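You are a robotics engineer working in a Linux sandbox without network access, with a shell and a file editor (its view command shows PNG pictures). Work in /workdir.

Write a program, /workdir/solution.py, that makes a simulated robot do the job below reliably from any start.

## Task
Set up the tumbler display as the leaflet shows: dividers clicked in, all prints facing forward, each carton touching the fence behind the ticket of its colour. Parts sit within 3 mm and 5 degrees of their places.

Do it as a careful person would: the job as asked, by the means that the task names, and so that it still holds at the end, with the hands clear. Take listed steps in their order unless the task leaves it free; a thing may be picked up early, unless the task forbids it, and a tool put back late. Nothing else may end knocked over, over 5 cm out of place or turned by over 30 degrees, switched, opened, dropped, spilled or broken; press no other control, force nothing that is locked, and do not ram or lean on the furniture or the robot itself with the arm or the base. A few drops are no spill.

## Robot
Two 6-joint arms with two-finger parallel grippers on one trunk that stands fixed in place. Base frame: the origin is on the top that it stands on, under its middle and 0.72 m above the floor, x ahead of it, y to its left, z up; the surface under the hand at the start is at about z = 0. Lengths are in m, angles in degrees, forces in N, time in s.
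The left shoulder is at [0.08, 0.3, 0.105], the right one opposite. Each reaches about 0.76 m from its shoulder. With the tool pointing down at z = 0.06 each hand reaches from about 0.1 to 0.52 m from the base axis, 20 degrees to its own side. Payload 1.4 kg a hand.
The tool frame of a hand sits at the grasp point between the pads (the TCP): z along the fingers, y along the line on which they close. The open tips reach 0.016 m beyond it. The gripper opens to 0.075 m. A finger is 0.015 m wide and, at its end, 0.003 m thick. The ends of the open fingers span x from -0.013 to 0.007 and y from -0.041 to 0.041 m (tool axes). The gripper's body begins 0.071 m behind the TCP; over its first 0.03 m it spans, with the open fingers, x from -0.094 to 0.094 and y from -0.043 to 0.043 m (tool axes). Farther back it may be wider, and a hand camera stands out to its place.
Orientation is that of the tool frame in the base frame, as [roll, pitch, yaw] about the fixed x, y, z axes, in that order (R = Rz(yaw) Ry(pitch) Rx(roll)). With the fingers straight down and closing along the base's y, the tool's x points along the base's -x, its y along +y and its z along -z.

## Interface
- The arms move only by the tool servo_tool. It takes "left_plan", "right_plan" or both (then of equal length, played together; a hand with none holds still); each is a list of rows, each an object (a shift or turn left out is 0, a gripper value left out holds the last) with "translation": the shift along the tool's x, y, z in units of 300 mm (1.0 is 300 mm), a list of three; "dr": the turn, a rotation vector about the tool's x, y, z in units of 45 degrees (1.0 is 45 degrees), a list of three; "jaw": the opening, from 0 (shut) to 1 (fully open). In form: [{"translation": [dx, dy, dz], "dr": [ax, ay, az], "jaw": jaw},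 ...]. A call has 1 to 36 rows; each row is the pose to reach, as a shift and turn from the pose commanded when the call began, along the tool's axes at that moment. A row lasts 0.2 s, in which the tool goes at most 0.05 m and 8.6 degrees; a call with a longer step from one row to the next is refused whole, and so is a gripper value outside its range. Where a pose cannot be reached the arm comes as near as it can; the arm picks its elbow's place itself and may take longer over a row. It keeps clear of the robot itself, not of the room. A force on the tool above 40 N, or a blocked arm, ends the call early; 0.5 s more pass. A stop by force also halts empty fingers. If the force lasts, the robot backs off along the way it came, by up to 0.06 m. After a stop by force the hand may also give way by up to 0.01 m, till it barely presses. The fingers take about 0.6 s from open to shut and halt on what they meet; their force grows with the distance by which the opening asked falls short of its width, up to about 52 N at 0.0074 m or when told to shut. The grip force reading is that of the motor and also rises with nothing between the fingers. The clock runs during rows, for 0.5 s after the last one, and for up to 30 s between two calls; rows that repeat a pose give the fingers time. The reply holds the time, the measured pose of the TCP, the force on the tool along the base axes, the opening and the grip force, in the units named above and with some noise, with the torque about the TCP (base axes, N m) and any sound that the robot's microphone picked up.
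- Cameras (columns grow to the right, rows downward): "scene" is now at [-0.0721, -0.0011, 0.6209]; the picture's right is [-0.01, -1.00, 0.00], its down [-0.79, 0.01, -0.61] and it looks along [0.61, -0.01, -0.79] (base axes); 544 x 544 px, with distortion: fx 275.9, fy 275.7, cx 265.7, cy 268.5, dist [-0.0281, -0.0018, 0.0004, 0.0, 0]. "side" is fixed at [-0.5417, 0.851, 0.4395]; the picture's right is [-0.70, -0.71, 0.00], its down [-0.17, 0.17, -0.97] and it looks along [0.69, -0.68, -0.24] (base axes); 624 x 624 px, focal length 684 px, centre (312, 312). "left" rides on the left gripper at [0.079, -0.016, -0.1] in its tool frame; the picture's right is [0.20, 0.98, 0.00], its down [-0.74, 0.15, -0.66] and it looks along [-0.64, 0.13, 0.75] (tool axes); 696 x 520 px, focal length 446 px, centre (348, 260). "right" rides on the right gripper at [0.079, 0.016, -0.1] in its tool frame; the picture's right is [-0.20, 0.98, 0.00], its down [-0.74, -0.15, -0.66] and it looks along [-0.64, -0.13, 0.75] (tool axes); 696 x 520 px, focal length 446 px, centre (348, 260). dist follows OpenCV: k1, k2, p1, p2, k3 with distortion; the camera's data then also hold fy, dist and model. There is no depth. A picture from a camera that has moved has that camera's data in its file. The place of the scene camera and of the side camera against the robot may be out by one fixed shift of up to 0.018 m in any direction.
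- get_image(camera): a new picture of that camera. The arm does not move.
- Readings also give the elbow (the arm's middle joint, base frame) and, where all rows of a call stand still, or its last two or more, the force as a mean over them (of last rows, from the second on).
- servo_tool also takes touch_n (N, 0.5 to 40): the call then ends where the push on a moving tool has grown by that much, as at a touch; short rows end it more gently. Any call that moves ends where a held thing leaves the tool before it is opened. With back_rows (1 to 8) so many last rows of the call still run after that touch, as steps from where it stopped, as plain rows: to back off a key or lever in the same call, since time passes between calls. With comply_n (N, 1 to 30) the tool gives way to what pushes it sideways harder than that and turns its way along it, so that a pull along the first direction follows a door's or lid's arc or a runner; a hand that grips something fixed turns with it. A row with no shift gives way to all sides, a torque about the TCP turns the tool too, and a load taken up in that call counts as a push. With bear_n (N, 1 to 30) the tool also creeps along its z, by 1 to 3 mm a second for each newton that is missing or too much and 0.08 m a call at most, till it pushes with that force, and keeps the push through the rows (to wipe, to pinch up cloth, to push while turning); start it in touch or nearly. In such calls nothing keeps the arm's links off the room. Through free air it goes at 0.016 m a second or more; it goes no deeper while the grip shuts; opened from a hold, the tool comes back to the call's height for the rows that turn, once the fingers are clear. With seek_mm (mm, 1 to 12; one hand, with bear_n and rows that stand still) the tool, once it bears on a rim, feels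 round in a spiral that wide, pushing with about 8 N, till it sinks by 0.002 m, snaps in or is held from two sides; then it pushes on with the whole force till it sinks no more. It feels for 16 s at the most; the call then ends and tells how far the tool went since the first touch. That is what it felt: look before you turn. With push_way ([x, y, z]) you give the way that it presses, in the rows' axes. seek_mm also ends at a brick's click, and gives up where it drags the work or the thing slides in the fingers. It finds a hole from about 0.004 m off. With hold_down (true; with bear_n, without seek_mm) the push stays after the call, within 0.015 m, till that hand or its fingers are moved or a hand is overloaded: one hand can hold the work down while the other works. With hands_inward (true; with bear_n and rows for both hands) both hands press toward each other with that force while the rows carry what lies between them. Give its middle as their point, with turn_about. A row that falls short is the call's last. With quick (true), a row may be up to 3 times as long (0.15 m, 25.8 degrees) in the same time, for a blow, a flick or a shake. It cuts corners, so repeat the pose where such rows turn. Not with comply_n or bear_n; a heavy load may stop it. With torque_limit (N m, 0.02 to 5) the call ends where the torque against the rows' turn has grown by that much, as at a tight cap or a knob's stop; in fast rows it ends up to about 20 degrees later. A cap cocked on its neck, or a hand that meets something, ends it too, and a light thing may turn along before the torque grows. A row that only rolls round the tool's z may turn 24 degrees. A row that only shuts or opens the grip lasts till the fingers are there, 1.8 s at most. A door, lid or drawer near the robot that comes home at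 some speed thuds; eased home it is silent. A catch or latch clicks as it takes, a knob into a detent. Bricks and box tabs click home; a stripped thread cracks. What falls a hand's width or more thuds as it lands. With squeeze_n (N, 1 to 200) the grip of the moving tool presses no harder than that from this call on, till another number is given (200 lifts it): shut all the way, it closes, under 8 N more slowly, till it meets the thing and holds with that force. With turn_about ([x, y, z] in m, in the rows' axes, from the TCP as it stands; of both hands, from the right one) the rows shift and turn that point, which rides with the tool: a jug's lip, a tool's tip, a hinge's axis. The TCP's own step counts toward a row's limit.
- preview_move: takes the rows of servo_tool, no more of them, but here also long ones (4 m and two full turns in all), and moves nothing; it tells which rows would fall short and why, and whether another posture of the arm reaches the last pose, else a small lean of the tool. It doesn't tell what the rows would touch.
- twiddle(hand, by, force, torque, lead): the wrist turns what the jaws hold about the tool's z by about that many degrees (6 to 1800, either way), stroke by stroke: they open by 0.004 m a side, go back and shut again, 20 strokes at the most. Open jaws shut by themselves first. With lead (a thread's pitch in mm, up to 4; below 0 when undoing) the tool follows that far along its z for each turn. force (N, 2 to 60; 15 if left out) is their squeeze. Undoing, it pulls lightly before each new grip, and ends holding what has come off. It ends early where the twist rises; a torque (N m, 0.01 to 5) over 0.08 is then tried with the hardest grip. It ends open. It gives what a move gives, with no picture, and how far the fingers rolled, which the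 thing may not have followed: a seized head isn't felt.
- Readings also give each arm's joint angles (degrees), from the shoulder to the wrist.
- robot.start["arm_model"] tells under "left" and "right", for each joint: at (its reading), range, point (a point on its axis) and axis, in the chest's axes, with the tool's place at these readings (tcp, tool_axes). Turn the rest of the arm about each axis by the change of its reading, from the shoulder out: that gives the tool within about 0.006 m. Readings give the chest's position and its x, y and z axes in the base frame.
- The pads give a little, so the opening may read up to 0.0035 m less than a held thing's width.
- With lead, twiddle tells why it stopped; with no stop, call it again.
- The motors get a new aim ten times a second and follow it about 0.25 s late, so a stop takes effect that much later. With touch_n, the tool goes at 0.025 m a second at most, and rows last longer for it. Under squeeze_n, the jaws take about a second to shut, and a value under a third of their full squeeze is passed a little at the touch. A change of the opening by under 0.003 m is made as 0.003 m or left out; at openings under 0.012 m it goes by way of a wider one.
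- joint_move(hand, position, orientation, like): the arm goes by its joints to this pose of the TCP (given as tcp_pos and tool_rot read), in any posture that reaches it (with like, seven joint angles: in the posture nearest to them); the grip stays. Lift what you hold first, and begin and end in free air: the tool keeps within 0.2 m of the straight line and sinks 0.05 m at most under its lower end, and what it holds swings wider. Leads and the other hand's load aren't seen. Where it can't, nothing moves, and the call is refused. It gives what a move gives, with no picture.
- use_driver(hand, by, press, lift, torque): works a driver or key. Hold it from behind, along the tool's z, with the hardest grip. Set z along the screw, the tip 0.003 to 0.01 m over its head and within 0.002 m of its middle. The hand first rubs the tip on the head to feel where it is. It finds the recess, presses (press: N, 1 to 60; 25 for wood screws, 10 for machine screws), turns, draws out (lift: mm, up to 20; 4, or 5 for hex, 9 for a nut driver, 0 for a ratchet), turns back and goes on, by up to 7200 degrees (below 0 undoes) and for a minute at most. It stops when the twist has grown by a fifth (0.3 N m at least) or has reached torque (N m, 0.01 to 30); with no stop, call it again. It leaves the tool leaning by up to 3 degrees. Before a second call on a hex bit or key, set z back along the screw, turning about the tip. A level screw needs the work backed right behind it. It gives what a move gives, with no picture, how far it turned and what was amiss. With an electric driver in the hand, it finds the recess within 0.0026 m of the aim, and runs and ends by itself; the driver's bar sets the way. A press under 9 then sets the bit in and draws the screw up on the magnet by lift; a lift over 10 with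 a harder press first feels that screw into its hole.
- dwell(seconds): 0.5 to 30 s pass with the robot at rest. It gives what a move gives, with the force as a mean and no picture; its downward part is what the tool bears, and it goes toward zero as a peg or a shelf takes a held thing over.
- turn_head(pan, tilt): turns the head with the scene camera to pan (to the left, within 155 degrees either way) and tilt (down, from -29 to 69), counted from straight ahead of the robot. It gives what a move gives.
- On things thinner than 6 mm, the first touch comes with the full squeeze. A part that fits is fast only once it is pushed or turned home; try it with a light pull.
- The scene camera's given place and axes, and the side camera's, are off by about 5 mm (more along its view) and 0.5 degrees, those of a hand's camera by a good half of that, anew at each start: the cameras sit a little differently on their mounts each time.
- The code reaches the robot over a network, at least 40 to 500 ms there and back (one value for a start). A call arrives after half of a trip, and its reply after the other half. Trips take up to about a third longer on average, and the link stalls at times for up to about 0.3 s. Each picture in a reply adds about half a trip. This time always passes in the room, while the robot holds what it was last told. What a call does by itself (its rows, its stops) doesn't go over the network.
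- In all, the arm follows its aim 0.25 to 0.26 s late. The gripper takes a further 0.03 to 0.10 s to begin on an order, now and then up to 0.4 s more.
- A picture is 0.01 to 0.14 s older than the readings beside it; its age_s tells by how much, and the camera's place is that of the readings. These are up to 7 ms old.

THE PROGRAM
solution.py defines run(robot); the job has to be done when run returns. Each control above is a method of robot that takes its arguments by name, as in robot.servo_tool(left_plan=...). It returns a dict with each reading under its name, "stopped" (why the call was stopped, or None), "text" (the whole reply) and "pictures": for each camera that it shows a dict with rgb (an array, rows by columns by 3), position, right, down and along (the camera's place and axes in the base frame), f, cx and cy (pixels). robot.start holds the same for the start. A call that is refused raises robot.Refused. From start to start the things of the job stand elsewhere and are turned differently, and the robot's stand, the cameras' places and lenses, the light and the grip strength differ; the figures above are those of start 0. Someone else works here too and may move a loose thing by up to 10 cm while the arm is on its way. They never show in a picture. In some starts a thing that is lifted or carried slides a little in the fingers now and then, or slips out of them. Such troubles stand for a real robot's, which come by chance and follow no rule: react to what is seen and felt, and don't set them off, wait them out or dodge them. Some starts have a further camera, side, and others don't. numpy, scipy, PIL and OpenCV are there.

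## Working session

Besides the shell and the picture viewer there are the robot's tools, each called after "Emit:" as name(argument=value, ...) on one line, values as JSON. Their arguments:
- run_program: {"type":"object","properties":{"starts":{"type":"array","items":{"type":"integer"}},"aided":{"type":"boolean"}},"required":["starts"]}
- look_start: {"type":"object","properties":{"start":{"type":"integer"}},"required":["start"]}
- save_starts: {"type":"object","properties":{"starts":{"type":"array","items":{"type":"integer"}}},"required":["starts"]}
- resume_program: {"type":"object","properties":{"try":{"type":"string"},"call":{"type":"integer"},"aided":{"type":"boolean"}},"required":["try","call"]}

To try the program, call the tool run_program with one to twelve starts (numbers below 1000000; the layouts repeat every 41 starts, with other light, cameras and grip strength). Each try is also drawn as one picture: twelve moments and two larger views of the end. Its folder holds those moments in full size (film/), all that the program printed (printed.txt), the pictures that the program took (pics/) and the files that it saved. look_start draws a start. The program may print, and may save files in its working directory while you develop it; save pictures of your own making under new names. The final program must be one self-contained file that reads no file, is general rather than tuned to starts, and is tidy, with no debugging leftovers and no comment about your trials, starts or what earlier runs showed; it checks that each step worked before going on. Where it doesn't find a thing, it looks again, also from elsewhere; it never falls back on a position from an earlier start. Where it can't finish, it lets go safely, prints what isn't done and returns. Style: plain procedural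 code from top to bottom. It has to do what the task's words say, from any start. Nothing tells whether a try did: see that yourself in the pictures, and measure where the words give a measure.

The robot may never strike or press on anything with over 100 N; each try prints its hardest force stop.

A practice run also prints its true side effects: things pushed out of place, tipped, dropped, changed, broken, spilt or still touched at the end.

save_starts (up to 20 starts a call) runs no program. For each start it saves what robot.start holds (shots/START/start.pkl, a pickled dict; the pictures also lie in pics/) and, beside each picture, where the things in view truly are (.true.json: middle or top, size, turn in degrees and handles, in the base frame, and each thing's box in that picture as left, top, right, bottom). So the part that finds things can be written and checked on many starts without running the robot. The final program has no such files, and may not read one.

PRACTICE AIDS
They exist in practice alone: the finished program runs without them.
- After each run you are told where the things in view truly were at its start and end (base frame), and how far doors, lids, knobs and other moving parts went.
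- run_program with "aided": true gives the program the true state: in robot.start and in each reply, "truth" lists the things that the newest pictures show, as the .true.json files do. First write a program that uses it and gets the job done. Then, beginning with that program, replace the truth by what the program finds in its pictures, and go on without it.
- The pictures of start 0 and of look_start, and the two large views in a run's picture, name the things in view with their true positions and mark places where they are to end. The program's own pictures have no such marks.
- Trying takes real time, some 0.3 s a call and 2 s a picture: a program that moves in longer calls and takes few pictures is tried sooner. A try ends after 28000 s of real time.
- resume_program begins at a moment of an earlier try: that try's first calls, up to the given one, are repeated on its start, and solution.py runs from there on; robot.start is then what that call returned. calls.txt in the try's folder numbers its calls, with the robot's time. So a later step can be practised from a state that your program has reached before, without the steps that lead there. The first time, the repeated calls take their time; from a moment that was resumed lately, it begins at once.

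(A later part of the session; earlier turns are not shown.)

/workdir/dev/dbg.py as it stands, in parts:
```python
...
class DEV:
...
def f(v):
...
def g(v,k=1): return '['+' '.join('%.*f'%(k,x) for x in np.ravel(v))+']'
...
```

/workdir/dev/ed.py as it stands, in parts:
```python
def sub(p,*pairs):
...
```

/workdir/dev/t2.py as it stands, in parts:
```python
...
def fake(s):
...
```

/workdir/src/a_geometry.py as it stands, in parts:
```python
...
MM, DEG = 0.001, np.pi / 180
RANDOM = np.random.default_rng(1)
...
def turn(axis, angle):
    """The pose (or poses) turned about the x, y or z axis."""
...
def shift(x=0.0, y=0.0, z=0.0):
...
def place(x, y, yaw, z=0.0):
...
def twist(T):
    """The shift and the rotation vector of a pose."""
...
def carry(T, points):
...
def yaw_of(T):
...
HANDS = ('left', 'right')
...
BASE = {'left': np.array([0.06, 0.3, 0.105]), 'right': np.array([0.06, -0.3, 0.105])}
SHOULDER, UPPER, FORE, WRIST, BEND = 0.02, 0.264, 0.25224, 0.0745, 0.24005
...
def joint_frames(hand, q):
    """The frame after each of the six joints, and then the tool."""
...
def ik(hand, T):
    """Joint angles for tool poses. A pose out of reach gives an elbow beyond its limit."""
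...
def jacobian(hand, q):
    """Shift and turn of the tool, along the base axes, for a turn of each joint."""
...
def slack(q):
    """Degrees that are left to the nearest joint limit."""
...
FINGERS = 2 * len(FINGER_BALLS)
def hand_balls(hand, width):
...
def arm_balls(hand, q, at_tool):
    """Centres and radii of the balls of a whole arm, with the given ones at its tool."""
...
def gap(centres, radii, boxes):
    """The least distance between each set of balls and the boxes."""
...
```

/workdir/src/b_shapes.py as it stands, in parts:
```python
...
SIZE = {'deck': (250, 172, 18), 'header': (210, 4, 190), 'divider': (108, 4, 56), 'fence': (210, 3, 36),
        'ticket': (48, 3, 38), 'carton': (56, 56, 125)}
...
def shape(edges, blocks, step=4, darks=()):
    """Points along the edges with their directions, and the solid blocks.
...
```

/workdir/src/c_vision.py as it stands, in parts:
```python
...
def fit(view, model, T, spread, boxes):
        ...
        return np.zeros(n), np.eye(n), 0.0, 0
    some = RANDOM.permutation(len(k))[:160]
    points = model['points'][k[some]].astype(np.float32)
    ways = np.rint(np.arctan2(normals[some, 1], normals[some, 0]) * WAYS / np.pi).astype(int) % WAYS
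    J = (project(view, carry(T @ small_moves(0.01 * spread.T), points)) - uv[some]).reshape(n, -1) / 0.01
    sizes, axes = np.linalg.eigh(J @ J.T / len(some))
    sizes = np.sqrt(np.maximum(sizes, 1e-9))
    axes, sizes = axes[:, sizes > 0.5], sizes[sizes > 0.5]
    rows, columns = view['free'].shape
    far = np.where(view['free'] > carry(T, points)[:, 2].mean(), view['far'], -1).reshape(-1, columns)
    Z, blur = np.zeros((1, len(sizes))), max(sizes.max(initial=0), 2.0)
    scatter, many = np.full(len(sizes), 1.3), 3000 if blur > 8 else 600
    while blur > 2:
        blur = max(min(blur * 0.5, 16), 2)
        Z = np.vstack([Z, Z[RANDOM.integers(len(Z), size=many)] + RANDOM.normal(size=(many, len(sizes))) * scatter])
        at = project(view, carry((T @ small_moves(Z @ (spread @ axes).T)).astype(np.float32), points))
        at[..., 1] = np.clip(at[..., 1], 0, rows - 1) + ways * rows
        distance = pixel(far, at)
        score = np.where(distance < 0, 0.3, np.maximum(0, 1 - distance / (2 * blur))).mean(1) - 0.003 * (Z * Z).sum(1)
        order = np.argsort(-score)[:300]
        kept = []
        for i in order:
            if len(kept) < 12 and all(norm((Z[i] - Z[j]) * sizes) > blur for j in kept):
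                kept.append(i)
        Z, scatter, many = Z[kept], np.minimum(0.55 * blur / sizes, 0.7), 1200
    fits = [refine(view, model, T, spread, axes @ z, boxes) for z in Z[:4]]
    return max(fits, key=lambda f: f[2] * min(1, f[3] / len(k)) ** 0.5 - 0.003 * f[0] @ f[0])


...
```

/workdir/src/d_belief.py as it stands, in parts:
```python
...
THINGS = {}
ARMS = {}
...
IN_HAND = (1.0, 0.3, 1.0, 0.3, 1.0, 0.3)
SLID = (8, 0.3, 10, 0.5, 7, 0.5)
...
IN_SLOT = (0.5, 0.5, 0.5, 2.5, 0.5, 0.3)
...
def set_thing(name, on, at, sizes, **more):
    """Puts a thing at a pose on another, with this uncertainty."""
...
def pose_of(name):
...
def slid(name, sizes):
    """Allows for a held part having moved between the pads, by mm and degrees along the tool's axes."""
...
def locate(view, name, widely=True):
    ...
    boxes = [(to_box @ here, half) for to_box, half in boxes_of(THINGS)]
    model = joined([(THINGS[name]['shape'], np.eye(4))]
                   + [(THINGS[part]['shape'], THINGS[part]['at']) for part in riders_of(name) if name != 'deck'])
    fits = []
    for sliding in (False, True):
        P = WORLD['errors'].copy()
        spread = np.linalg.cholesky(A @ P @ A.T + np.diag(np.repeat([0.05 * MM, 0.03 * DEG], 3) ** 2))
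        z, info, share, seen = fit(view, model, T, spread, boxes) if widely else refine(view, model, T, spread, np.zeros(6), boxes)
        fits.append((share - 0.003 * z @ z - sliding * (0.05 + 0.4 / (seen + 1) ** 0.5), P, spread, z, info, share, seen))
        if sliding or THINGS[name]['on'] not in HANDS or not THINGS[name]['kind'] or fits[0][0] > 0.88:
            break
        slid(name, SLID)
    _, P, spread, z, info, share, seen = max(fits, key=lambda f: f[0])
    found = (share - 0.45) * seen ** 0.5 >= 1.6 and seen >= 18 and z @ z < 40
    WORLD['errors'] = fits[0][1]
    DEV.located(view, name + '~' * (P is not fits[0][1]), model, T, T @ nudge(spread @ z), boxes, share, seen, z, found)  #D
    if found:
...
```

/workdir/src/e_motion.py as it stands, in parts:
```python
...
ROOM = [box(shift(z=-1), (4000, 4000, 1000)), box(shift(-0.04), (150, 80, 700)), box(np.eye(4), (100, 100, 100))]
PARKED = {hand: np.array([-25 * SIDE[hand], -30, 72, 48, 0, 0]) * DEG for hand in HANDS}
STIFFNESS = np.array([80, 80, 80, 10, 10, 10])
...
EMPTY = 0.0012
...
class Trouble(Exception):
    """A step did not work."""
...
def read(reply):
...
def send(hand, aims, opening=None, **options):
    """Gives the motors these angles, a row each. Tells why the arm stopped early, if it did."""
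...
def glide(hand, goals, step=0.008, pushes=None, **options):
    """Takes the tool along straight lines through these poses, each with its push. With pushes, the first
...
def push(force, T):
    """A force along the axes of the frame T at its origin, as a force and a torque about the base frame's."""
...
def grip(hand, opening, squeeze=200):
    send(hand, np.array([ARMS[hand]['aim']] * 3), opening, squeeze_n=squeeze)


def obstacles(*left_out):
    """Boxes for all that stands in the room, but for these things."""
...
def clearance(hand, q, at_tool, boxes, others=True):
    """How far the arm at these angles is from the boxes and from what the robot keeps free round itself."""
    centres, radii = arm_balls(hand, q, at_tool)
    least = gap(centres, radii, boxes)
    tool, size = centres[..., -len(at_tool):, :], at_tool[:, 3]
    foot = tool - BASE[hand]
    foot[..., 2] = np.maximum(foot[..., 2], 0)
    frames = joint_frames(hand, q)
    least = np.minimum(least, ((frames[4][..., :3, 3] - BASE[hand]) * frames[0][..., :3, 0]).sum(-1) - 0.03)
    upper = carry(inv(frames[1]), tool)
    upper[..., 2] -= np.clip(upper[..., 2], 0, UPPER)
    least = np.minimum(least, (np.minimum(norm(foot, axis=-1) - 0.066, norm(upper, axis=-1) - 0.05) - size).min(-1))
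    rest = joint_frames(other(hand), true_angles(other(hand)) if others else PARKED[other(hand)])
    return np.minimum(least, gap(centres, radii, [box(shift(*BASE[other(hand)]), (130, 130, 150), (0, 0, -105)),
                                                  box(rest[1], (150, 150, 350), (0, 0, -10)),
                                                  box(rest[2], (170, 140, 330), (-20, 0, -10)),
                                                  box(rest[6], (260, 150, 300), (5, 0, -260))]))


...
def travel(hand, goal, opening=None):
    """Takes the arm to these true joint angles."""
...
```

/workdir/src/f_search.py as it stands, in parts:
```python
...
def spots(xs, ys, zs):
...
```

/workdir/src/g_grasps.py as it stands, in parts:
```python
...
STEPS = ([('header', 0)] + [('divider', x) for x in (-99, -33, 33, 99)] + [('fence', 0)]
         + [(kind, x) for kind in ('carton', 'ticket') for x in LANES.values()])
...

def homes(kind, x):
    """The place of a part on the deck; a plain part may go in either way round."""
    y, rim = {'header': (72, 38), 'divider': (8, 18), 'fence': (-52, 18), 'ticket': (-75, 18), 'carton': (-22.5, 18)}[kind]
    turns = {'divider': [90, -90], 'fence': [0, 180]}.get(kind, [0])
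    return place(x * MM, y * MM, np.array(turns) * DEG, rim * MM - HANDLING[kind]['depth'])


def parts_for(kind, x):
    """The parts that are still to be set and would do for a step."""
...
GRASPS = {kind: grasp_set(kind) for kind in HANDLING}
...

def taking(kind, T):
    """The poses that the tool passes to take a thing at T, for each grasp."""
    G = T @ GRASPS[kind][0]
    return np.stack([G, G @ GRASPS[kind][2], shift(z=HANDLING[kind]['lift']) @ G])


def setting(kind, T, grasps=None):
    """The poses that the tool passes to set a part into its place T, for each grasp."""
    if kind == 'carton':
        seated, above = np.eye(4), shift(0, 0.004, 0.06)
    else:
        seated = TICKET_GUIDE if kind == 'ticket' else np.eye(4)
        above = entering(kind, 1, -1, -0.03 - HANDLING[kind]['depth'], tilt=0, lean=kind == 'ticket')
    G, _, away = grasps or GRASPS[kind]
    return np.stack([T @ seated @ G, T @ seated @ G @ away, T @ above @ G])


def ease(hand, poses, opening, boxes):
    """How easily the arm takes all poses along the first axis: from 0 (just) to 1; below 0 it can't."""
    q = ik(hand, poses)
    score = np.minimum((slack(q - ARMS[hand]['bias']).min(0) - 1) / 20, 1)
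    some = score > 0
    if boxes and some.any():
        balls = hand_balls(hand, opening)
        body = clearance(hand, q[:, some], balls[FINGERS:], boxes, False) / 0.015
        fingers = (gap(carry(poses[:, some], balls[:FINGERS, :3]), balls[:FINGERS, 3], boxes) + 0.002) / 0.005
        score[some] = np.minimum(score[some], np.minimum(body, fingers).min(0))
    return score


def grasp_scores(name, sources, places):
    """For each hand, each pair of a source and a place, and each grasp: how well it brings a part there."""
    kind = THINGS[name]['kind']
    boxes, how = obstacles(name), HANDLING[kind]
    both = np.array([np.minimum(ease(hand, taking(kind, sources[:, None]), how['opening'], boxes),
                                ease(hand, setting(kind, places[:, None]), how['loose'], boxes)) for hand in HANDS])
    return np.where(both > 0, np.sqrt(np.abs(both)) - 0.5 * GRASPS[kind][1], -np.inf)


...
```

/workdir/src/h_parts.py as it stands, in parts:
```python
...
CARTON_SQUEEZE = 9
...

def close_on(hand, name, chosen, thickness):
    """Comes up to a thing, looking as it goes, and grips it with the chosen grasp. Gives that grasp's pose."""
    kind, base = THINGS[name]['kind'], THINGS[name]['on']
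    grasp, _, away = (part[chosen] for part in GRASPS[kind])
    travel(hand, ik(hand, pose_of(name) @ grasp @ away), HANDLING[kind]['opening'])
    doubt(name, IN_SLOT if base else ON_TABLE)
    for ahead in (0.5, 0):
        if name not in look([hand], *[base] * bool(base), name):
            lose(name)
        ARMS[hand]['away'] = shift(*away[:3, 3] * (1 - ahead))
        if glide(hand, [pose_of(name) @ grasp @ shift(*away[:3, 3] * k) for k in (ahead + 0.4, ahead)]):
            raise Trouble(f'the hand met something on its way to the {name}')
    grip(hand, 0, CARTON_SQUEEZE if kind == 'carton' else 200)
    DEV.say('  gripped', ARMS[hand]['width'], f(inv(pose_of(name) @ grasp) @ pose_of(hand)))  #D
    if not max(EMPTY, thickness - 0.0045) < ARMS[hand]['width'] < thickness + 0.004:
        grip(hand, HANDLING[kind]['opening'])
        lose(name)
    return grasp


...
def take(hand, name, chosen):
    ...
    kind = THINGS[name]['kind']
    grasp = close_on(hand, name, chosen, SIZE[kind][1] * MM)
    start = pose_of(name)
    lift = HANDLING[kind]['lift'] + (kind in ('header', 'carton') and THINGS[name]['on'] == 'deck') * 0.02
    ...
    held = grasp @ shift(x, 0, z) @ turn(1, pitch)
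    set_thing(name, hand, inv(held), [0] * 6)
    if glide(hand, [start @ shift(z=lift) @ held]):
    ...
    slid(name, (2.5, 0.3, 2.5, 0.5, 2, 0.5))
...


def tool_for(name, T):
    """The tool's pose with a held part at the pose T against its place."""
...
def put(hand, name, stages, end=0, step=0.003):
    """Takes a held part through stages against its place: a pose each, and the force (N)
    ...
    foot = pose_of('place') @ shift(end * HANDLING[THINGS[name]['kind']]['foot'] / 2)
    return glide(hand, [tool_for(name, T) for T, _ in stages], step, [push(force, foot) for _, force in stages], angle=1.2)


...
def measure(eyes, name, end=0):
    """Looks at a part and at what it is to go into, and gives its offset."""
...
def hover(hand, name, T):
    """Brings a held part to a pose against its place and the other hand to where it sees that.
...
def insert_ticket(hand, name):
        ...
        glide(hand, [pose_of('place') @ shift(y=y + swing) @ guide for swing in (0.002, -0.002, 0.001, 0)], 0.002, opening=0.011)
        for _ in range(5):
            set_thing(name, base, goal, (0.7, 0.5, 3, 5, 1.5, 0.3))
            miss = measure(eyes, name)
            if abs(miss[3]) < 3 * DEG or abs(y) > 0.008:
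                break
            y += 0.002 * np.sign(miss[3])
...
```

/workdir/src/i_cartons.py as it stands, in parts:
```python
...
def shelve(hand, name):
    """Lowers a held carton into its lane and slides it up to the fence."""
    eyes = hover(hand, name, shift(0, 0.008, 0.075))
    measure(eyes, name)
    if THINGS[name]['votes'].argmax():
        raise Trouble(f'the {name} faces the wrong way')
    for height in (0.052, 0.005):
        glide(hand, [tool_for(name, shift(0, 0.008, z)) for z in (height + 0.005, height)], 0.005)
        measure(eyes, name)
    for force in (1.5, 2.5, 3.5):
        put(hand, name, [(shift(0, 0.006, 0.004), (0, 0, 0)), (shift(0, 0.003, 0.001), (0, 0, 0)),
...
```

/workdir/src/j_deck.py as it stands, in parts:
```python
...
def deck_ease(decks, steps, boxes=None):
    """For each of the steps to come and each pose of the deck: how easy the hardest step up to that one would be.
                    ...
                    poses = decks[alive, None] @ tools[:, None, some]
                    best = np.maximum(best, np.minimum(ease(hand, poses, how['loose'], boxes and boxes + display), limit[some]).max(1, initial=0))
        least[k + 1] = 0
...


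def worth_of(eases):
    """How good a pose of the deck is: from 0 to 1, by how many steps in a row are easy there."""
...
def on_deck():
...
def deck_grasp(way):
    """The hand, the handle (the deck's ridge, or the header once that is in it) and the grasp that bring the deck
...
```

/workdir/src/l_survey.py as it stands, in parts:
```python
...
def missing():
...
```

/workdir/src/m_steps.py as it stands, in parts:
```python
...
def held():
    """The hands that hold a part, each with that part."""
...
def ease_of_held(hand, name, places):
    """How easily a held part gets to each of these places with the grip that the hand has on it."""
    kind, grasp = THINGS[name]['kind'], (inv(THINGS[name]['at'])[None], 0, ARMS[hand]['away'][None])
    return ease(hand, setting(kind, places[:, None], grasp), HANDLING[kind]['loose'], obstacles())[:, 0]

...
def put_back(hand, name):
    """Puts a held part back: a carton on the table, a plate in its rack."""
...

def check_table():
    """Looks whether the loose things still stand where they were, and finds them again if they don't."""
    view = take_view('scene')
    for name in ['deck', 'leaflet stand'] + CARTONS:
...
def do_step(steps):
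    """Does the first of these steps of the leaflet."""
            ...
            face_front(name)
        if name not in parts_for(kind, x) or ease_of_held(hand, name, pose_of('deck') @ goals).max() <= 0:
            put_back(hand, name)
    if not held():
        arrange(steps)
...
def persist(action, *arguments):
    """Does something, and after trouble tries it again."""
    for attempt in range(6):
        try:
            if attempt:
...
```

```bash
cd /workdir/dev; cat load.py build.py; cat > an30.py <<'E'
exec(open('load.py').read())
for fn in sorted(glob.glob('../runs/*/log.pkl')):
    try: L=pickle.load(open(fn,'rb'))
    except Exception: continue
    last=None
    for x in L:
        if x[0]!='move' or len(x)<7: continue
        t=x[6]['text']
        if "would meet" in t:
            hand,q=x[1],x[2][-1]
            if last is not None and np.abs(q-last).max()<3*DEG: continue
            last=q
            fr=joint_frames(hand,q); b=hand_balls(hand,0.004); tool=carry(fr[6],b[:,:3]); foot=tool-BASE[hand]; foot[:,2]=np.maximum(foot[:,2],0)
            up=carry(inv(fr[1]),tool); up[:,2]-=np.clip(up[:,2],0,UPPER)
            a=norm(foot,axis=1)-b[:,3]; u=norm(up,axis=1)-b[:,3]
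            print(fn[8:-8],hand,g(q/DEG,0),f(fr[6][:3,3]),'base',a.argmin(),g(a.min()/MM,0),'upper',u.argmin(),g(u.min()/MM,0),'room',g(gap(*arm_balls(hand,q,b),ROOM[1:])/MM,0),t[t.index('would meet'):][11:30])
E
python3 an30.py | tail -30; cat ex8.py | head -40
```

```text
OFFLINE=1
import glob,pickle,time,sys
exec(''.join(open(n).read() for n in sorted(glob.glob('/workdir/src/[a-y]_*.py')))+open('/workdir/dev/dbg.py').read())
np.set_printoptions(precision=2,suppress=True,linewidth=190)
from plot import *
import os; os.makedirs('/workdir/pics/v',exist_ok=True); DEV.out='/workdir/pics/v'
import glob,sys,re
src=''.join(open(n).read()+'\n' for n in sorted(glob.glob('/workdir/src/[a-z]_*.py')))
args=sys.argv[1:]
if args==['final']:
    src=''.join(l for l in src.splitlines(True) if not l.rstrip().endswith('#D'))
    src=re.sub(r'\n+(# -----)',r'\n\n\n\1',src); src=re.sub(r'\n{2,}(def |class )',r'\n\n\n\1',src).rstrip()+'\n'
else:
    src+='\nrun2=run\n'+open('/workdir/dev/dbg.py').read()+''.join(open(a).read() for a in args)
open('/workdir/solution.py','w').write(src)
compile(src,'solution.py','exec')
023_start8 right [69 52 40 73 30 19] [300.7 136.4 94.3] base 37 [381] upper 37 [192] room [54] the other arm; shor
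025_start56 right [46 -32 146 40 15 6] [220.4 -188.6 53.2] base 37 [51] upper 37 [32] room [153] the robot's body; s
025_start56 right [36 -21 139 40 4 1] [244.3 -181.3 49.3] base 37 [78] upper 37 [58] room [177] the robot's body; s
025_start56 right [36 -19 141 44 3 1] [216.4 -199.9 30.0] base 37 [56] upper 37 [37] room [170] the robot's body; s
025_start56 right [36 -17 144 48 3 1] [187.3 -220.4 15.3] base 37 [36] upper 37 [18] room [166] the robot's body; s
025_start56 right [36 -21 139 41 4 1] [239.9 -184.5 47.6] base 37 [74] upper 37 [55] room [176] the robot's body; s
025_start56 right [35 -18 142 47 3 0] [201.4 -210.0 24.4] base 37 [47] upper 37 [28] room [167] the robot's body; s
025_start56 right [35 -16 145 51 3 0] [173.0 -230.8 12.7] base 37 [29] upper 37 [11] room [165] the robot's body; s
025_start56 right [35 -21 138 41 4 0] [246.0 -180.0 56.0] base 37 [80] upper 37 [61] room [179] the robot's body; s
025_start56 right [35 -12 140 49 3 -0] [199.0 -212.6 18.4] base 37 [53] upper 37 [34] room [169] the robot's body; s
025_start56 right [35 -16 135 43 3 -0] [247.5 -179.9 52.5] base 37 [87] upper 37 [68] room [180] the robot's body; s
025_start56 right [33 -19 129 56 2 -2] [231.1 -196.2 84.8] base 37 [89] upper 37 [65] room [189] the robot's body; s
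def run2(robot):
    setup_truth(robot); DEV.quiet=True
    for h in HANDS:
        park(h); v=take_view(h); v['free']=v['bare']; locate(v,h+' fingers')
    look(['scene'],'deck','header rack','divider rack','ticket rack')
    for h,n in (('right','deck'),('right','header rack')):
        park(other(h)); watch(h,pose_of(n)@shift(z=.05)); look([h],n)
    s,h,G,k=best_grasp('header',[pose_of('deck')@home('header')],['right'])
    take(h,'header',G); out=[]
    at=np.vstack([hand_balls(h,0),load_balls('header')])
    q=RANDOM.uniform(LOW+10*DEG,HIGH-10*DEG,(200000,6)); q[:,0]=RANDOM.uniform(-10,70,len(q))*DEG
    c=(fk(h,q)@THINGS['header']['at']@shift(z=.095))[:,:3,3]
    q=q[(c[:,0]>.2)&(c[:,0]<.5)&(abs(c[:,1])<.25)&(c[:,2]<.4)&(c[:,2]>.1)][:3000]
    q=q[clearance(h,q,at,obstacles())>.07][:45]
    while len(q):
        i=norm(q-true_angles(h),axis=1).argmin(); goal=q[i]; q=np.delete(q,i,0)
        try: travel(h,goal)
        except Trouble as e: print(e); continue
        r=robot.get_image(camera='scene'); x=[x for x in r['truth'] if 'header' in x['name']]
        if x: out.append((ARMS[h]['q'],ARMS[h]['aim'],x[0],THINGS['header']['at'],ARMS[h]['lead']))
    pickle.dump(out,open('cal.pkl','wb')); print(len(out))
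```

```bash
cd /workdir/dev; awk '/DONE divider 1/{c++} c==1' ../runs/025_start56/out.txt | cut -c1-220 | head -32; python3 mv.py 025_start56 131 132
```

```text
DONE divider 1 [-0.7 -0.1 0.5 | 0.1 0.8 -0.0]
    v130 scene deck ok 0.77/372 z=0.1 [-0.0 -0.0 0.0 | 0.0 0.0 0.0]
    v130 scene leaflet stand ok 0.99/377 z=0.4 [-0.0 -0.1 -0.0 | -0.0 -0.0 -0.0]
    v130 scene yellow carton MISS 0.99/8 z=0.0 [-0.0 0.0 0.0 | -0.0 -0.0 0.0]
    v130 scene pink carton MISS 0.00/0 z=0.0 [-0.0 0.0 0.0 | -0.0 -0.0 -0.0]
    v130 scene blue carton MISS 0.00/0 z=0.0 [0.0 0.0 0.0 | 0.0 0.0 -0.0]
  deck ease [0.72 0.72 0.72 0.64 0.64 0.64 0.64 0.58 0.58 0.58] 1.0
PLAN divider 2 -33 0.7430366894069665 right [12.0 -0.0 35.7 | -176.5 0.0 35.1]
    travel right 1 gap [-5 33 27 107 9] [-5.3] [67 19 91 61 21 66]
    v131 right divider rack ok 0.77/263 z=2.1 [-4.2 -5.3 3.3 | -0.9 0.5 0.0]
    v131 right divider 2 ok 0.97/28 z=3.4 [-0.2 0.7 0.2 | 11.3 -0.1 0.2]
    v132 right divider rack ok 0.79/261 z=1.0 [-2.6 0.6 -1.0 | 0.1 0.1 -0.2]
    v132 right divider 2 ok 0.79/26 z=0.9 [-0.0 0.0 0.0 | 0.3 -0.1 0.0]
  stopped: stopped in row 1 (right hand): the force on the tool passed its limit at 45 N (the readings are from after the stop); the commanded pose is now the measured one []
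  gripped 0.0061 [41.3 -27.5 -6.5 | 5.0 9.7 -4.5]
    v133 right divider 2 MISS 0.00/0 z=0.0 [0.0 0.0 0.0 | 0.0 0.0 0.0]
  ways [0.6 -1.0 -27.3 -11.9] -1 -1
    travel right 1 gap [17 40 50 76 7] [7.2] [20 -17 128 61 6 -11]
    watch left ('divider 2', 'deck') 200 [6.01 6.20 6.39]
    travel left 0 gap [50 121 124 126 42] [41.2] [-43 -0 108 31 48 -88]
    v134 right deck ok 0.87/446 z=1.3 [-1.8 -4.4 -1.9 | -0.4 0.0 0.5]
    v135 left  deck ok 0.72/375 z=1.5 [-5.1 -3.0 7.5 | -1.3 -0.3 -0.0]
    v135 left  divider 2~ ok 0.73/39 z=3.0 [-1.6 0.2 34.2 | 0.0 4.1 -0.0]
    v136 right divider 2 MISS 0.00/0 z=0.0 [0.0 -0.0 -0.0 | -0.0 -0.0 0.0]
  offset [-7.2 1.1 75.3 | 7.1 -0.8 -0.7] sd [0.7 0.9 1.3 | 0.8 1.1 0.7] [array([0.6, 0.3, 1. ])]
  TRUE divider 2 in deck [-99.5 7.3 36.0] believed [-35.9 15.6 111.6] tilt 0 yaw 90 [0.008, 0.064]
    v137 right deck ok 0.82/367 z=2.7 [-0.9 -1.3 -1.1 | -0.9 0.3 -0.1]
    v138 left  deck ok 0.67/332 z=1.5 [-0.1 -0.0 0.5 | -0.1 0.1 0.1]
    v138 left  divider 2~ ok 0.81/36 z=3.9 [11.3 -0.1 -38.0 | 0.0 -2.7 -0.1]
    v139 right divider 2 MISS 0.00/0 z=3.2 [-0.3 -0.8 1.8 | 0.0 -3.4 -0.5]
  offset [-0.9 11.1 -4.1 | 8.5 -2.2 -1.1] sd [0.6 1.1 2.0 | 0.8 1.8 0.8] [array([-2.2,  0.3,  6. ])]
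  TRUE divider 2 in deck [-98.1 7.6 37.0] believed [-26.9 10.1 33.1] tilt 1 yaw 90 [0.008, 0.066]
```

View /workdir/pics/a.png

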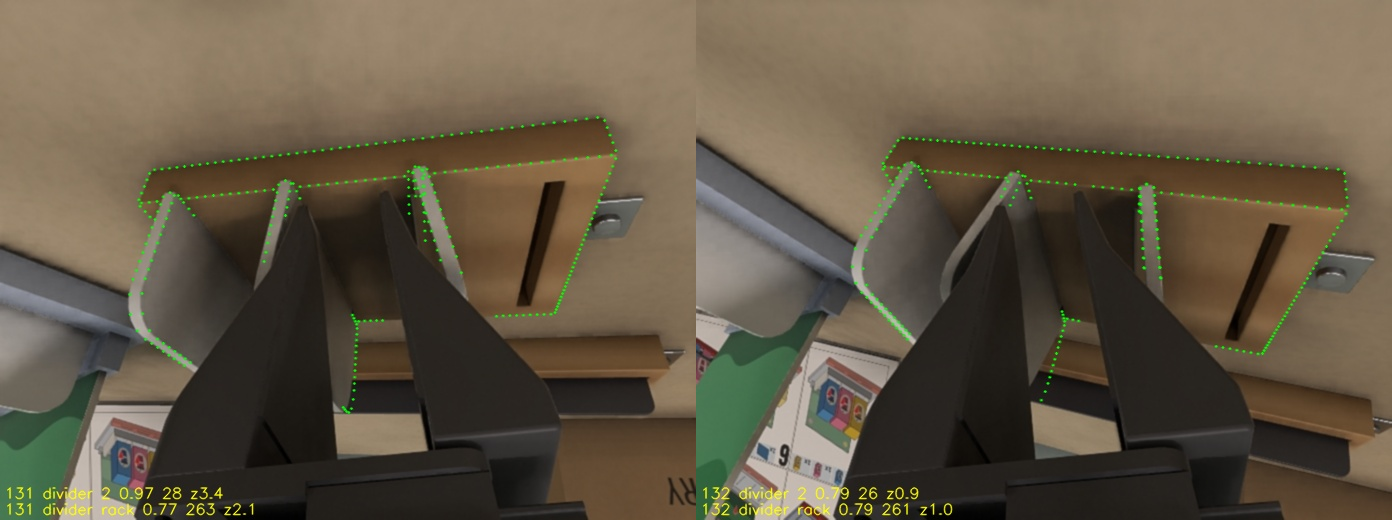

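```bash
cd /workdir/dev; cat > e1.py <<'E'
from ed import sub
sub('c_vision.py',
"    rows, columns = view['free'].shape\n","    rows, columns = view['free'].shape\n    caution = 0.003 + 0.35 / len(k)\n",
".mean(1) - 0.003 * (Z * Z).sum(1)",".mean(1) - caution * (Z * Z).sum(1)",
"** 0.5 - 0.003 * f[0] @ f[0])","** 0.5 - caution * f[0] @ f[0])")
sub('d_belief.py',"fits.append((share - 0.003 * z @ z - sliding","fits.append((share - (0.003 + 0.35 / (seen + 8)) * z @ z - sliding")
sub('e_motion.py',
"""    send(hand, np.array([ARMS[hand]['aim']] * 3), opening, squeeze_n=squeeze)
""","""    \"\"\"Opens or shuts the fingers. Tells why they stopped early, if they did.\"\"\"
    return send(hand, np.array([ARMS[hand]['aim']] * 3), opening, squeeze_n=squeeze)
""",
"norm(foot, axis=-1) - 0.066, norm(upper, axis=-1) - 0.05)","norm(foot, axis=-1) - 0.07, norm(upper, axis=-1) - 0.055)")
sub('g_grasps.py',
"""def taking(kind, T):""",'''def edge_first(height, inset, tilt=9):
    """The pose of a carton against its place, tilted to its right: that edge of its foot is the lowest,
    at a height over the deck and inset from the divider."""
    return shift(0.031 - inset, 0.008, height) @ turn(1, tilt * DEG) @ shift(-0.028)


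def taking(kind, T):''',
"seated, above = np.eye(4), shift(0, 0.004, 0.06)","seated, above = np.eye(4), edge_first(0.06, 0)",
'''def ease(hand, poses, opening, boxes):
    """How easily the arm takes all poses along the first axis: from 0 (just) to 1; below 0 it can't."""
    q = ik(hand, poses)
    score = np.minimum((slack(q - ARMS[hand]['bias']).min(0) - 1) / 20, 1)
    some = score > 0
''','''def ease(hand, poses, opening, boxes, press=0):
    """How easily the arm takes all poses along the first axis, and presses down in the first with a force:
    from 0 (just) to 1; below 0 it can't."""
    q = ik(hand, poses)
    score = np.minimum((slack(q - ARMS[hand]['bias']).min(0) - 1) / 20, 1)
    some = score > 0
    if press and some.any():
        aim = q[0, some] - press * jacobian(hand, q[0, some])[:, 2] / STIFFNESS
        room = clearance(hand, aim, hand_balls(hand, 0)[FINGERS:], ROOM[1:], False) / 0.015
        score[some] = np.minimum(score[some], np.minimum(slack(aim - ARMS[hand]['bias']) / 10 + 0.2, room))
''',
"ease(hand, setting(kind, places[:, None]), how['loose'], boxes)) for hand in HANDS])",
"ease(hand, setting(kind, places[:, None]), how['loose'], boxes, PRESS.get(kind)))\n                     for hand in HANDS])",
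"    return np.where(both > 0, np.sqrt(np.abs(both)) - 0.5 * GRASPS[kind][1], -np.inf)",
"    tried = THINGS[name].setdefault('tried', np.zeros((2, 1, both.shape[-1])))\n    return np.where(both > 0, np.sqrt(np.abs(both)) - 0.5 * GRASPS[kind][1] - tried, -np.inf)",
"\n\ndef homes(kind, x):","\nPRESS = {'divider': 26}\n\n\ndef homes(kind, x):")
sub('j_deck.py',
"best = np.maximum(best, np.minimum(ease(hand, poses, how['loose'], boxes and boxes + display), limit[some]).max(1, initial=0))",
"eases = ease(hand, poses, how['loose'], boxes and boxes + display, boxes and PRESS.get(kind))\n                    best = np.maximum(best, np.minimum(eases, limit[some]).max(1, initial=0))",
"""            for _ in range(5):
                way = way and drag_deck(way)
""","""            for _ in range(5):
                way = drag_deck(way)
                if len(way) < 2 or worth_of(deck_ease(pose_of('deck')[None], steps, obstacles(*on_deck())))[0] > worth - 0.05:
                    break
""")
sub('h_parts.py',
'''def close_on(hand, name, chosen, thickness):''','''def upright(name):
    """A thing's pose, but for the lean of a small plate in its slot: closing fingers take that out."""
    T = pose_of(name)
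    return T if THINGS[name]['kind'] == 'header' else place(*T[:2, 3], yaw_of(T), T[2, 3])


def close_on(hand, name, chosen, thickness):''',
"travel(hand, ik(hand, pose_of(name) @ grasp @ away)","travel(hand, ik(hand, upright(name) @ grasp @ away)",
"if glide(hand, [pose_of(name) @ grasp @ shift(","if glide(hand, [upright(name) @ grasp @ shift(",
"    grip(hand, 0, CARTON_SQUEEZE if kind == 'carton' else 200)\n","    stop = grip(hand, 0, CARTON_SQUEEZE if kind == 'carton' else 200)\n",
"    if not max(EMPTY, thickness - 0.0045) < ARMS[hand]['width'] < thickness + 0.004:","    if stop or not max(EMPTY, thickness - 0.0035) < ARMS[hand]['width'] < thickness + 0.002:",
"    grasp = close_on(hand, name, chosen, SIZE[kind][1] * MM)\n    start = pose_of(name)",
"    THINGS[name]['tried'][HANDS.index(hand), 0, chosen] += 0.15 * (kind != 'carton')\n    grasp = close_on(hand, name, chosen, SIZE[kind][1] * MM)\n    start = upright(name)",
"""    return glide(hand, [tool_for(name, T) for T, _ in stages], step, [push(force, foot) for _, force in stages], angle=1.2)
""","""    stop = glide(hand, [tool_for(name, T) for T, _ in stages], step, [push(force, foot) for _, force in stages], angle=1.2)
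    if stop:
        raise Trouble(f'with the {name}: {stop}')
""")
sub('i_cartons.py',
'''    """Lowers a held carton into its lane and slides it up to the fence."""
    eyes = hover(hand, name, shift(0, 0.008, 0.075))
''','''    """Lowers a held carton into its lane, one edge first, and slides it up to the fence."""
    eyes = hover(hand, name, edge_first(0.075, -0.008))
''',
'''    for height in (0.052, 0.005):
        glide(hand, [tool_for(name, shift(0, 0.008, z)) for z in (height + 0.005, height)], 0.005)
        measure(eyes, name)
''','''    for inset in (0.006, 0.009, 0.003):
        glide(hand, [tool_for(name, edge_first(z, inset)) for z in (0.06, 0.053)], 0.005)
        measure(eyes, name)
        put(hand, name, [(edge_first(*stage), (0, 0, 0)) for stage in
                         ((0.053, inset), (0.0415, inset), (0.0405, -0.001), (0.039, -0.001, 0), (0.036, 0.002, 0))])
        miss = measure(eyes, name)
        if miss[2] < 0.0415 and abs(miss[4]) < 4 * DEG:
            break
    else:
        raise Trouble(f'the {name} does not find its lane')
    glide(hand, [tool_for(name, shift(0, 0.008, z)) for z in (0.034, 0.005)], 0.005)
    measure(eyes, name)
''')
sub('m_steps.py',
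"HANDLING[kind]['loose'], obstacles())[:, 0]","HANDLING[kind]['loose'], obstacles(), PRESS.get(kind))[:, 0]",
"""        if name not in parts_for(kind, x) or ease_of_held(hand, name, pose_of('deck') @ goals).max() <= 0:
            put_back(hand, name)
""","""        THINGS[name]['retries'] += 1
        if (name not in parts_for(kind, x) or THINGS[name]['retries'] > 2
                or ease_of_held(hand, name, pose_of('deck') @ goals).max() <= 0):
            put_back(hand, name)
""",
"""    check_table()
    for name in [name for name, thing in THINGS.items() if thing.get('lost') and name not in missing()]:
""","""    for _, name in held():
        THINGS[name]['lost'] = False
        slid(name, SLID)
    check_table()
    for name in [name for name, thing in THINGS.items() if thing.get('lost') and name not in missing()]:
""","for attempt in range(6):\n        try:","for attempt in range(8):\n        try:")
sub('h_parts.py',"    set_thing(name, hand, inv(held), [0] * 6)","    set_thing(name, hand, inv(held), [0] * 6, retries=0)")
E
python3 e1.py; python3 build.py; python3 names.py; cat > t3.py <<'E'
exec(open('t2.py').read().split("if __name__")[0]); exec(open('top.py').read())
def say(*a):
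    if a[0]=='PLAN': out.append('%s%.1f'%(a[4][0],a[3]))
    if 'V' in os.environ: print(*a)
DEV.say=say
def drag_deck(way):
    h,handle,ch,n=deck_grasp(way)
    if not n: return []
    out.append('[%s%s %d/%d %s]'%(h[0],handle[0],n,len(way),g(twist(way[n-1])[[0,1,5]]/(MM,MM,DEG),0)[1:-1])); THINGS['deck']['at']=way[n-1]; return way[n:]
def move_carton(name,spot): THINGS[name]['at']=spot; out.append('t')
def take(h,n,ch): set_thing(n,h,inv(GRASPS[THINGS[n]['kind']][0][ch]),IN_HAND,retries=0); ARMS[h]['away']=GRASPS[THINGS[n]['kind']][2][ch]
park=check_table=lambda *a:0
def set_in(h,n,base,goal,depth): set_thing('place',base,goal,[0]*6); set_thing(n,base,goal,IN_SLOT)
def free_places(name):
    places = place(RANDOM.uniform(0.15, 0.48, 3000), RANDOM.uniform(-0.6, 0.6, 3000), RANDOM.uniform(-np.pi, np.pi, 3000))
    return places[gap(carry(places, spots([0], [0], (10, 120))), 0.04, obstacles(name)[1:]) > 0.035][:250]
def start(s):
    global out
    fake(s); DEV.log=[]; out=[]
    for h in HANDS: ARMS[h]['q']=PARKED[h]
if __name__=='__main__':
  for s in map(int,sys.argv[1:]) if sys.argv[1:] else range(41):
    start(s); t=time.time()
    try:
      for i in range(len(STEPS)): do_step(STEPS[i:])
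    except Trouble as e: out.append('TROUBLE '+str(e))
    print(s,' '.join(out),'%.0fs'%(time.time()-t),flush=True)
E
bash all3.sh
```

```text
shadows hand in joint_frames
shadows hand in fk
shadows hand in ik
shadows hand in jacobian
shadows hand in angles_near
shadows hand in camera_mount
shadows hand in hand_balls
shadows hand in arm_balls
unused corners in ring
shadows blur in fit
shadows hand in finger_shape
shadows hand in sag
shadows hand in true_angles
shadows hand in motor_angles
shadows hand in take_view
shadows hand in other
shadows hand in read
shadows hand in check_grips
shadows hand in send
shadows hand in in_rows
unused marks in in_rows
shadows hand in drive
shadows kind in drive
shadows hand in glide
shadows hand in grip
shadows hand in clearance
shadows hand in find_way
shadows hand in travel
shadows hand in park
unused model in blur
unused uv in blur
shadows hand in watch
shadows kind in search
shadows kind in homes
shadows kind in parts_for
shadows kind in grasp_set
unused tilts in grasp_set
shadows spots in grasp_set
unused z in grasp_set
shadows kind in entering
shadows kind in taking
shadows kind in setting
shadows hand in ease
shadows kind in grasp_scores
unused boxes in grasp_scores
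unused how in grasp_scores
shadows hand in grasp_scores
shadows hand in best_grasp
shadows hand in close_on
shadows kind in close_on
shadows hand in let_go
shadows hand in take
shadows kind in take
shadows held in take
shadows hand in put
unused foot in put
shadows hand in hover
shadows hand in release
shadows kind in release
shadows hand in find_slot
shadows kind in find_slot
shadows hand in insert
shadows kind in insert
shadows hand in insert_ticket
shadows hand in set_down
shadows hand in move_carton
shadows hand in shelve
shadows kind in deck_ease
shadows hand in deck_ease
shadows take in deck_ease
shadows hand in deck_way
shadows hand in deck_grasp
shadows hand in drag_deck
shadows hand in begin
shadows hand in way_up
shadows hand in calibrate
shadows kind in find
shadows hand in lambda
shadows hand in survey
shadows hand in inspect
shadows hand in get_to_know
shadows colour in get_to_know
shadows hand in held
shadows hand in ease_of_held
shadows kind in ease_of_held
shadows hand in set_in
shadows hand in put_back
shadows kind in fetch
shadows hand in fetch
shadows kind in do_step
shadows hand in do_step
shadows hand in get_clear
shadows hand in recover
shadows hand in lambda
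shadows hand in run
shadows kind in genexpr
unused k in draw
unused n in draw
shadows hand in _sent
unused globals {'restore', 'setup_truth', 'os', 'grasp_set', 'time'}
long lines [586, 587, 620, 799, 907, 911, 946, 1000, 1106, 1268, 1299, 1330, 1335, 1359, 1468, 1469, 1506, 1591, 1623, 1926, 1929, 1936, 1949, 1954, 1976, 1980, 1981, 1982, 1992, 1996, 2005] 2007
0 [ld 3/3 299 11 -138] r.4 t t t t 11s
1 [rd 6/6 355 -91 -101] l.5 t t t t r.5 14s
2 t [rd 9/16 285 -298 105] [rd 7/7 285 -318 175] [rh 7/17 285 -298 105] [lh 4/10 285 -298 65] [rh 6/6 285 -278 5] t 23s
3 [rd 10/10 271 -96 176] r.4 t t t r.4 [rh 8/12 271 -156 -104] [lh 4/4 271 -156 -64] 12s
4 [rd 3/3 254 -147 -167] t t [rh 8/16 234 -147 -87] [lh 8/8 234 -87 -7] 9s
5 t t l-inf TROUBLE no hand can bring the header to its place 3s
6 [rd 4/4 280 -82 -99] [rh 9/12 280 -82 171] [lh 3/3 280 -82 141] t l.5 t t t l-.2 l-inf TROUBLE no hand can bring the blue carton to its place 20s
7 [ld 2/2 282 11 -138] r.4 t t [rh 3/3 282 11 -108] 9s
8 [rd 6/6 325 12 -140] r.5 t t t 13s
9 [ld 10/10 263 16 -105] t t 9s
10 [ld 12/12 273 18 -107] t t t 8s
11 [rd 7/7 384 -169 6] l.4 r.5 t t t 9s
12 [rd 8/8 301 123 -140] l.5 l.5 t t r.4 [rh 3/3 261 103 -110] 14s
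13 [rd 3/3 366 6 -141] r.5 t t t t 16s
14 [rd 8/8 337 -169 -7] t t t 19s
15 [rd 4/4 362 -193 -1] t t r.3 t r.5 t 17s
16 [ld 7/7 304 -94 -92] l.4 t t t [lh 6/6 244 -94 -32] r.4 l-inf TROUBLE no hand can bring the ticket 1 to its place 15s
17 [rd 9/10 345 -170 -1] r.5 r.4 t t t t t 15s
18 t r.5 [lh 2/15 254 -198 -99] [rh 13/13 274 -178 131] r.4 t t t t [lh 6/13 274 -258 71] [rh 7/7 274 -278 1] r.5 18s
19 [rd 10/10 290 -246 -176] r.5 t t [rh 7/9 290 -246 -106] [lh 2/2 310 -266 -86] 25s
20 [ld 9/9 236 -67 -99] t t t r.5 11s
21 [rd 5/5 315 10 -107] t t t 12s
22 [rd 15/18 359 -205 -32] [rd 3/3 359 -145 -2] l.5 t 11s
23 [ld 9/9 308 3 -106] r.5 t t t 12s
24 [rd 13/13 267 -113 -166] t t t [rh 6/10 287 -173 -106] [lh 4/4 307 -253 -86] 9s
25 [rd 7/7 343 -137 166] [ld 11/16 363 -137 56] [rd 5/5 363 -137 6] l.4 r.5 t r.5 t 13s
26 [ld 15/15 289 5 -134] r.4 t 6s
27 [ld 12/12 331 1 -143] r.4 t t t 15s
28 [rd 2/2 307 -4 -140] r.4 t t t 9s
29 [ld 10/10 303 8 -103] r.4 t t t 9s
30 [rd 10/10 329 -101 -115] t t t 8s
31 [ld 9/9 298 14 -100] r.4 t t t 9s
32 [rd 9/16 437 -226 -73] [rd 7/7 357 -206 -3] l.3 r.5 t t t 10s
33 [ld 4/4 303 -3 -104] r.4 t t t 9s
34 [rd 3/3 344 -185 -4] r.5 t t t 9s
35 [ld 6/6 274 4 -107] r.5 t t 7s
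36 [ld 7/7 267 20 -99] r.4 t t t t 13s
37 [rd 6/15 363 -222 -85] [rd 9/9 323 -242 -175] r.5 t [rh 7/14 323 -262 115] [lh 4/7 323 -262 75] [rh 3/3 323 -262 45] 22s
38 [ld 12/12 297 22 -100] r.4 t t t 8s
39 [rd 5/5 372 -219 -123] r.5 t t t t [rh 1/12 352 -199 -113] [lh 9/11 312 -159 -23] 18s
40 [rd 10/10 362 -169 4] l.4 t t 8s
```

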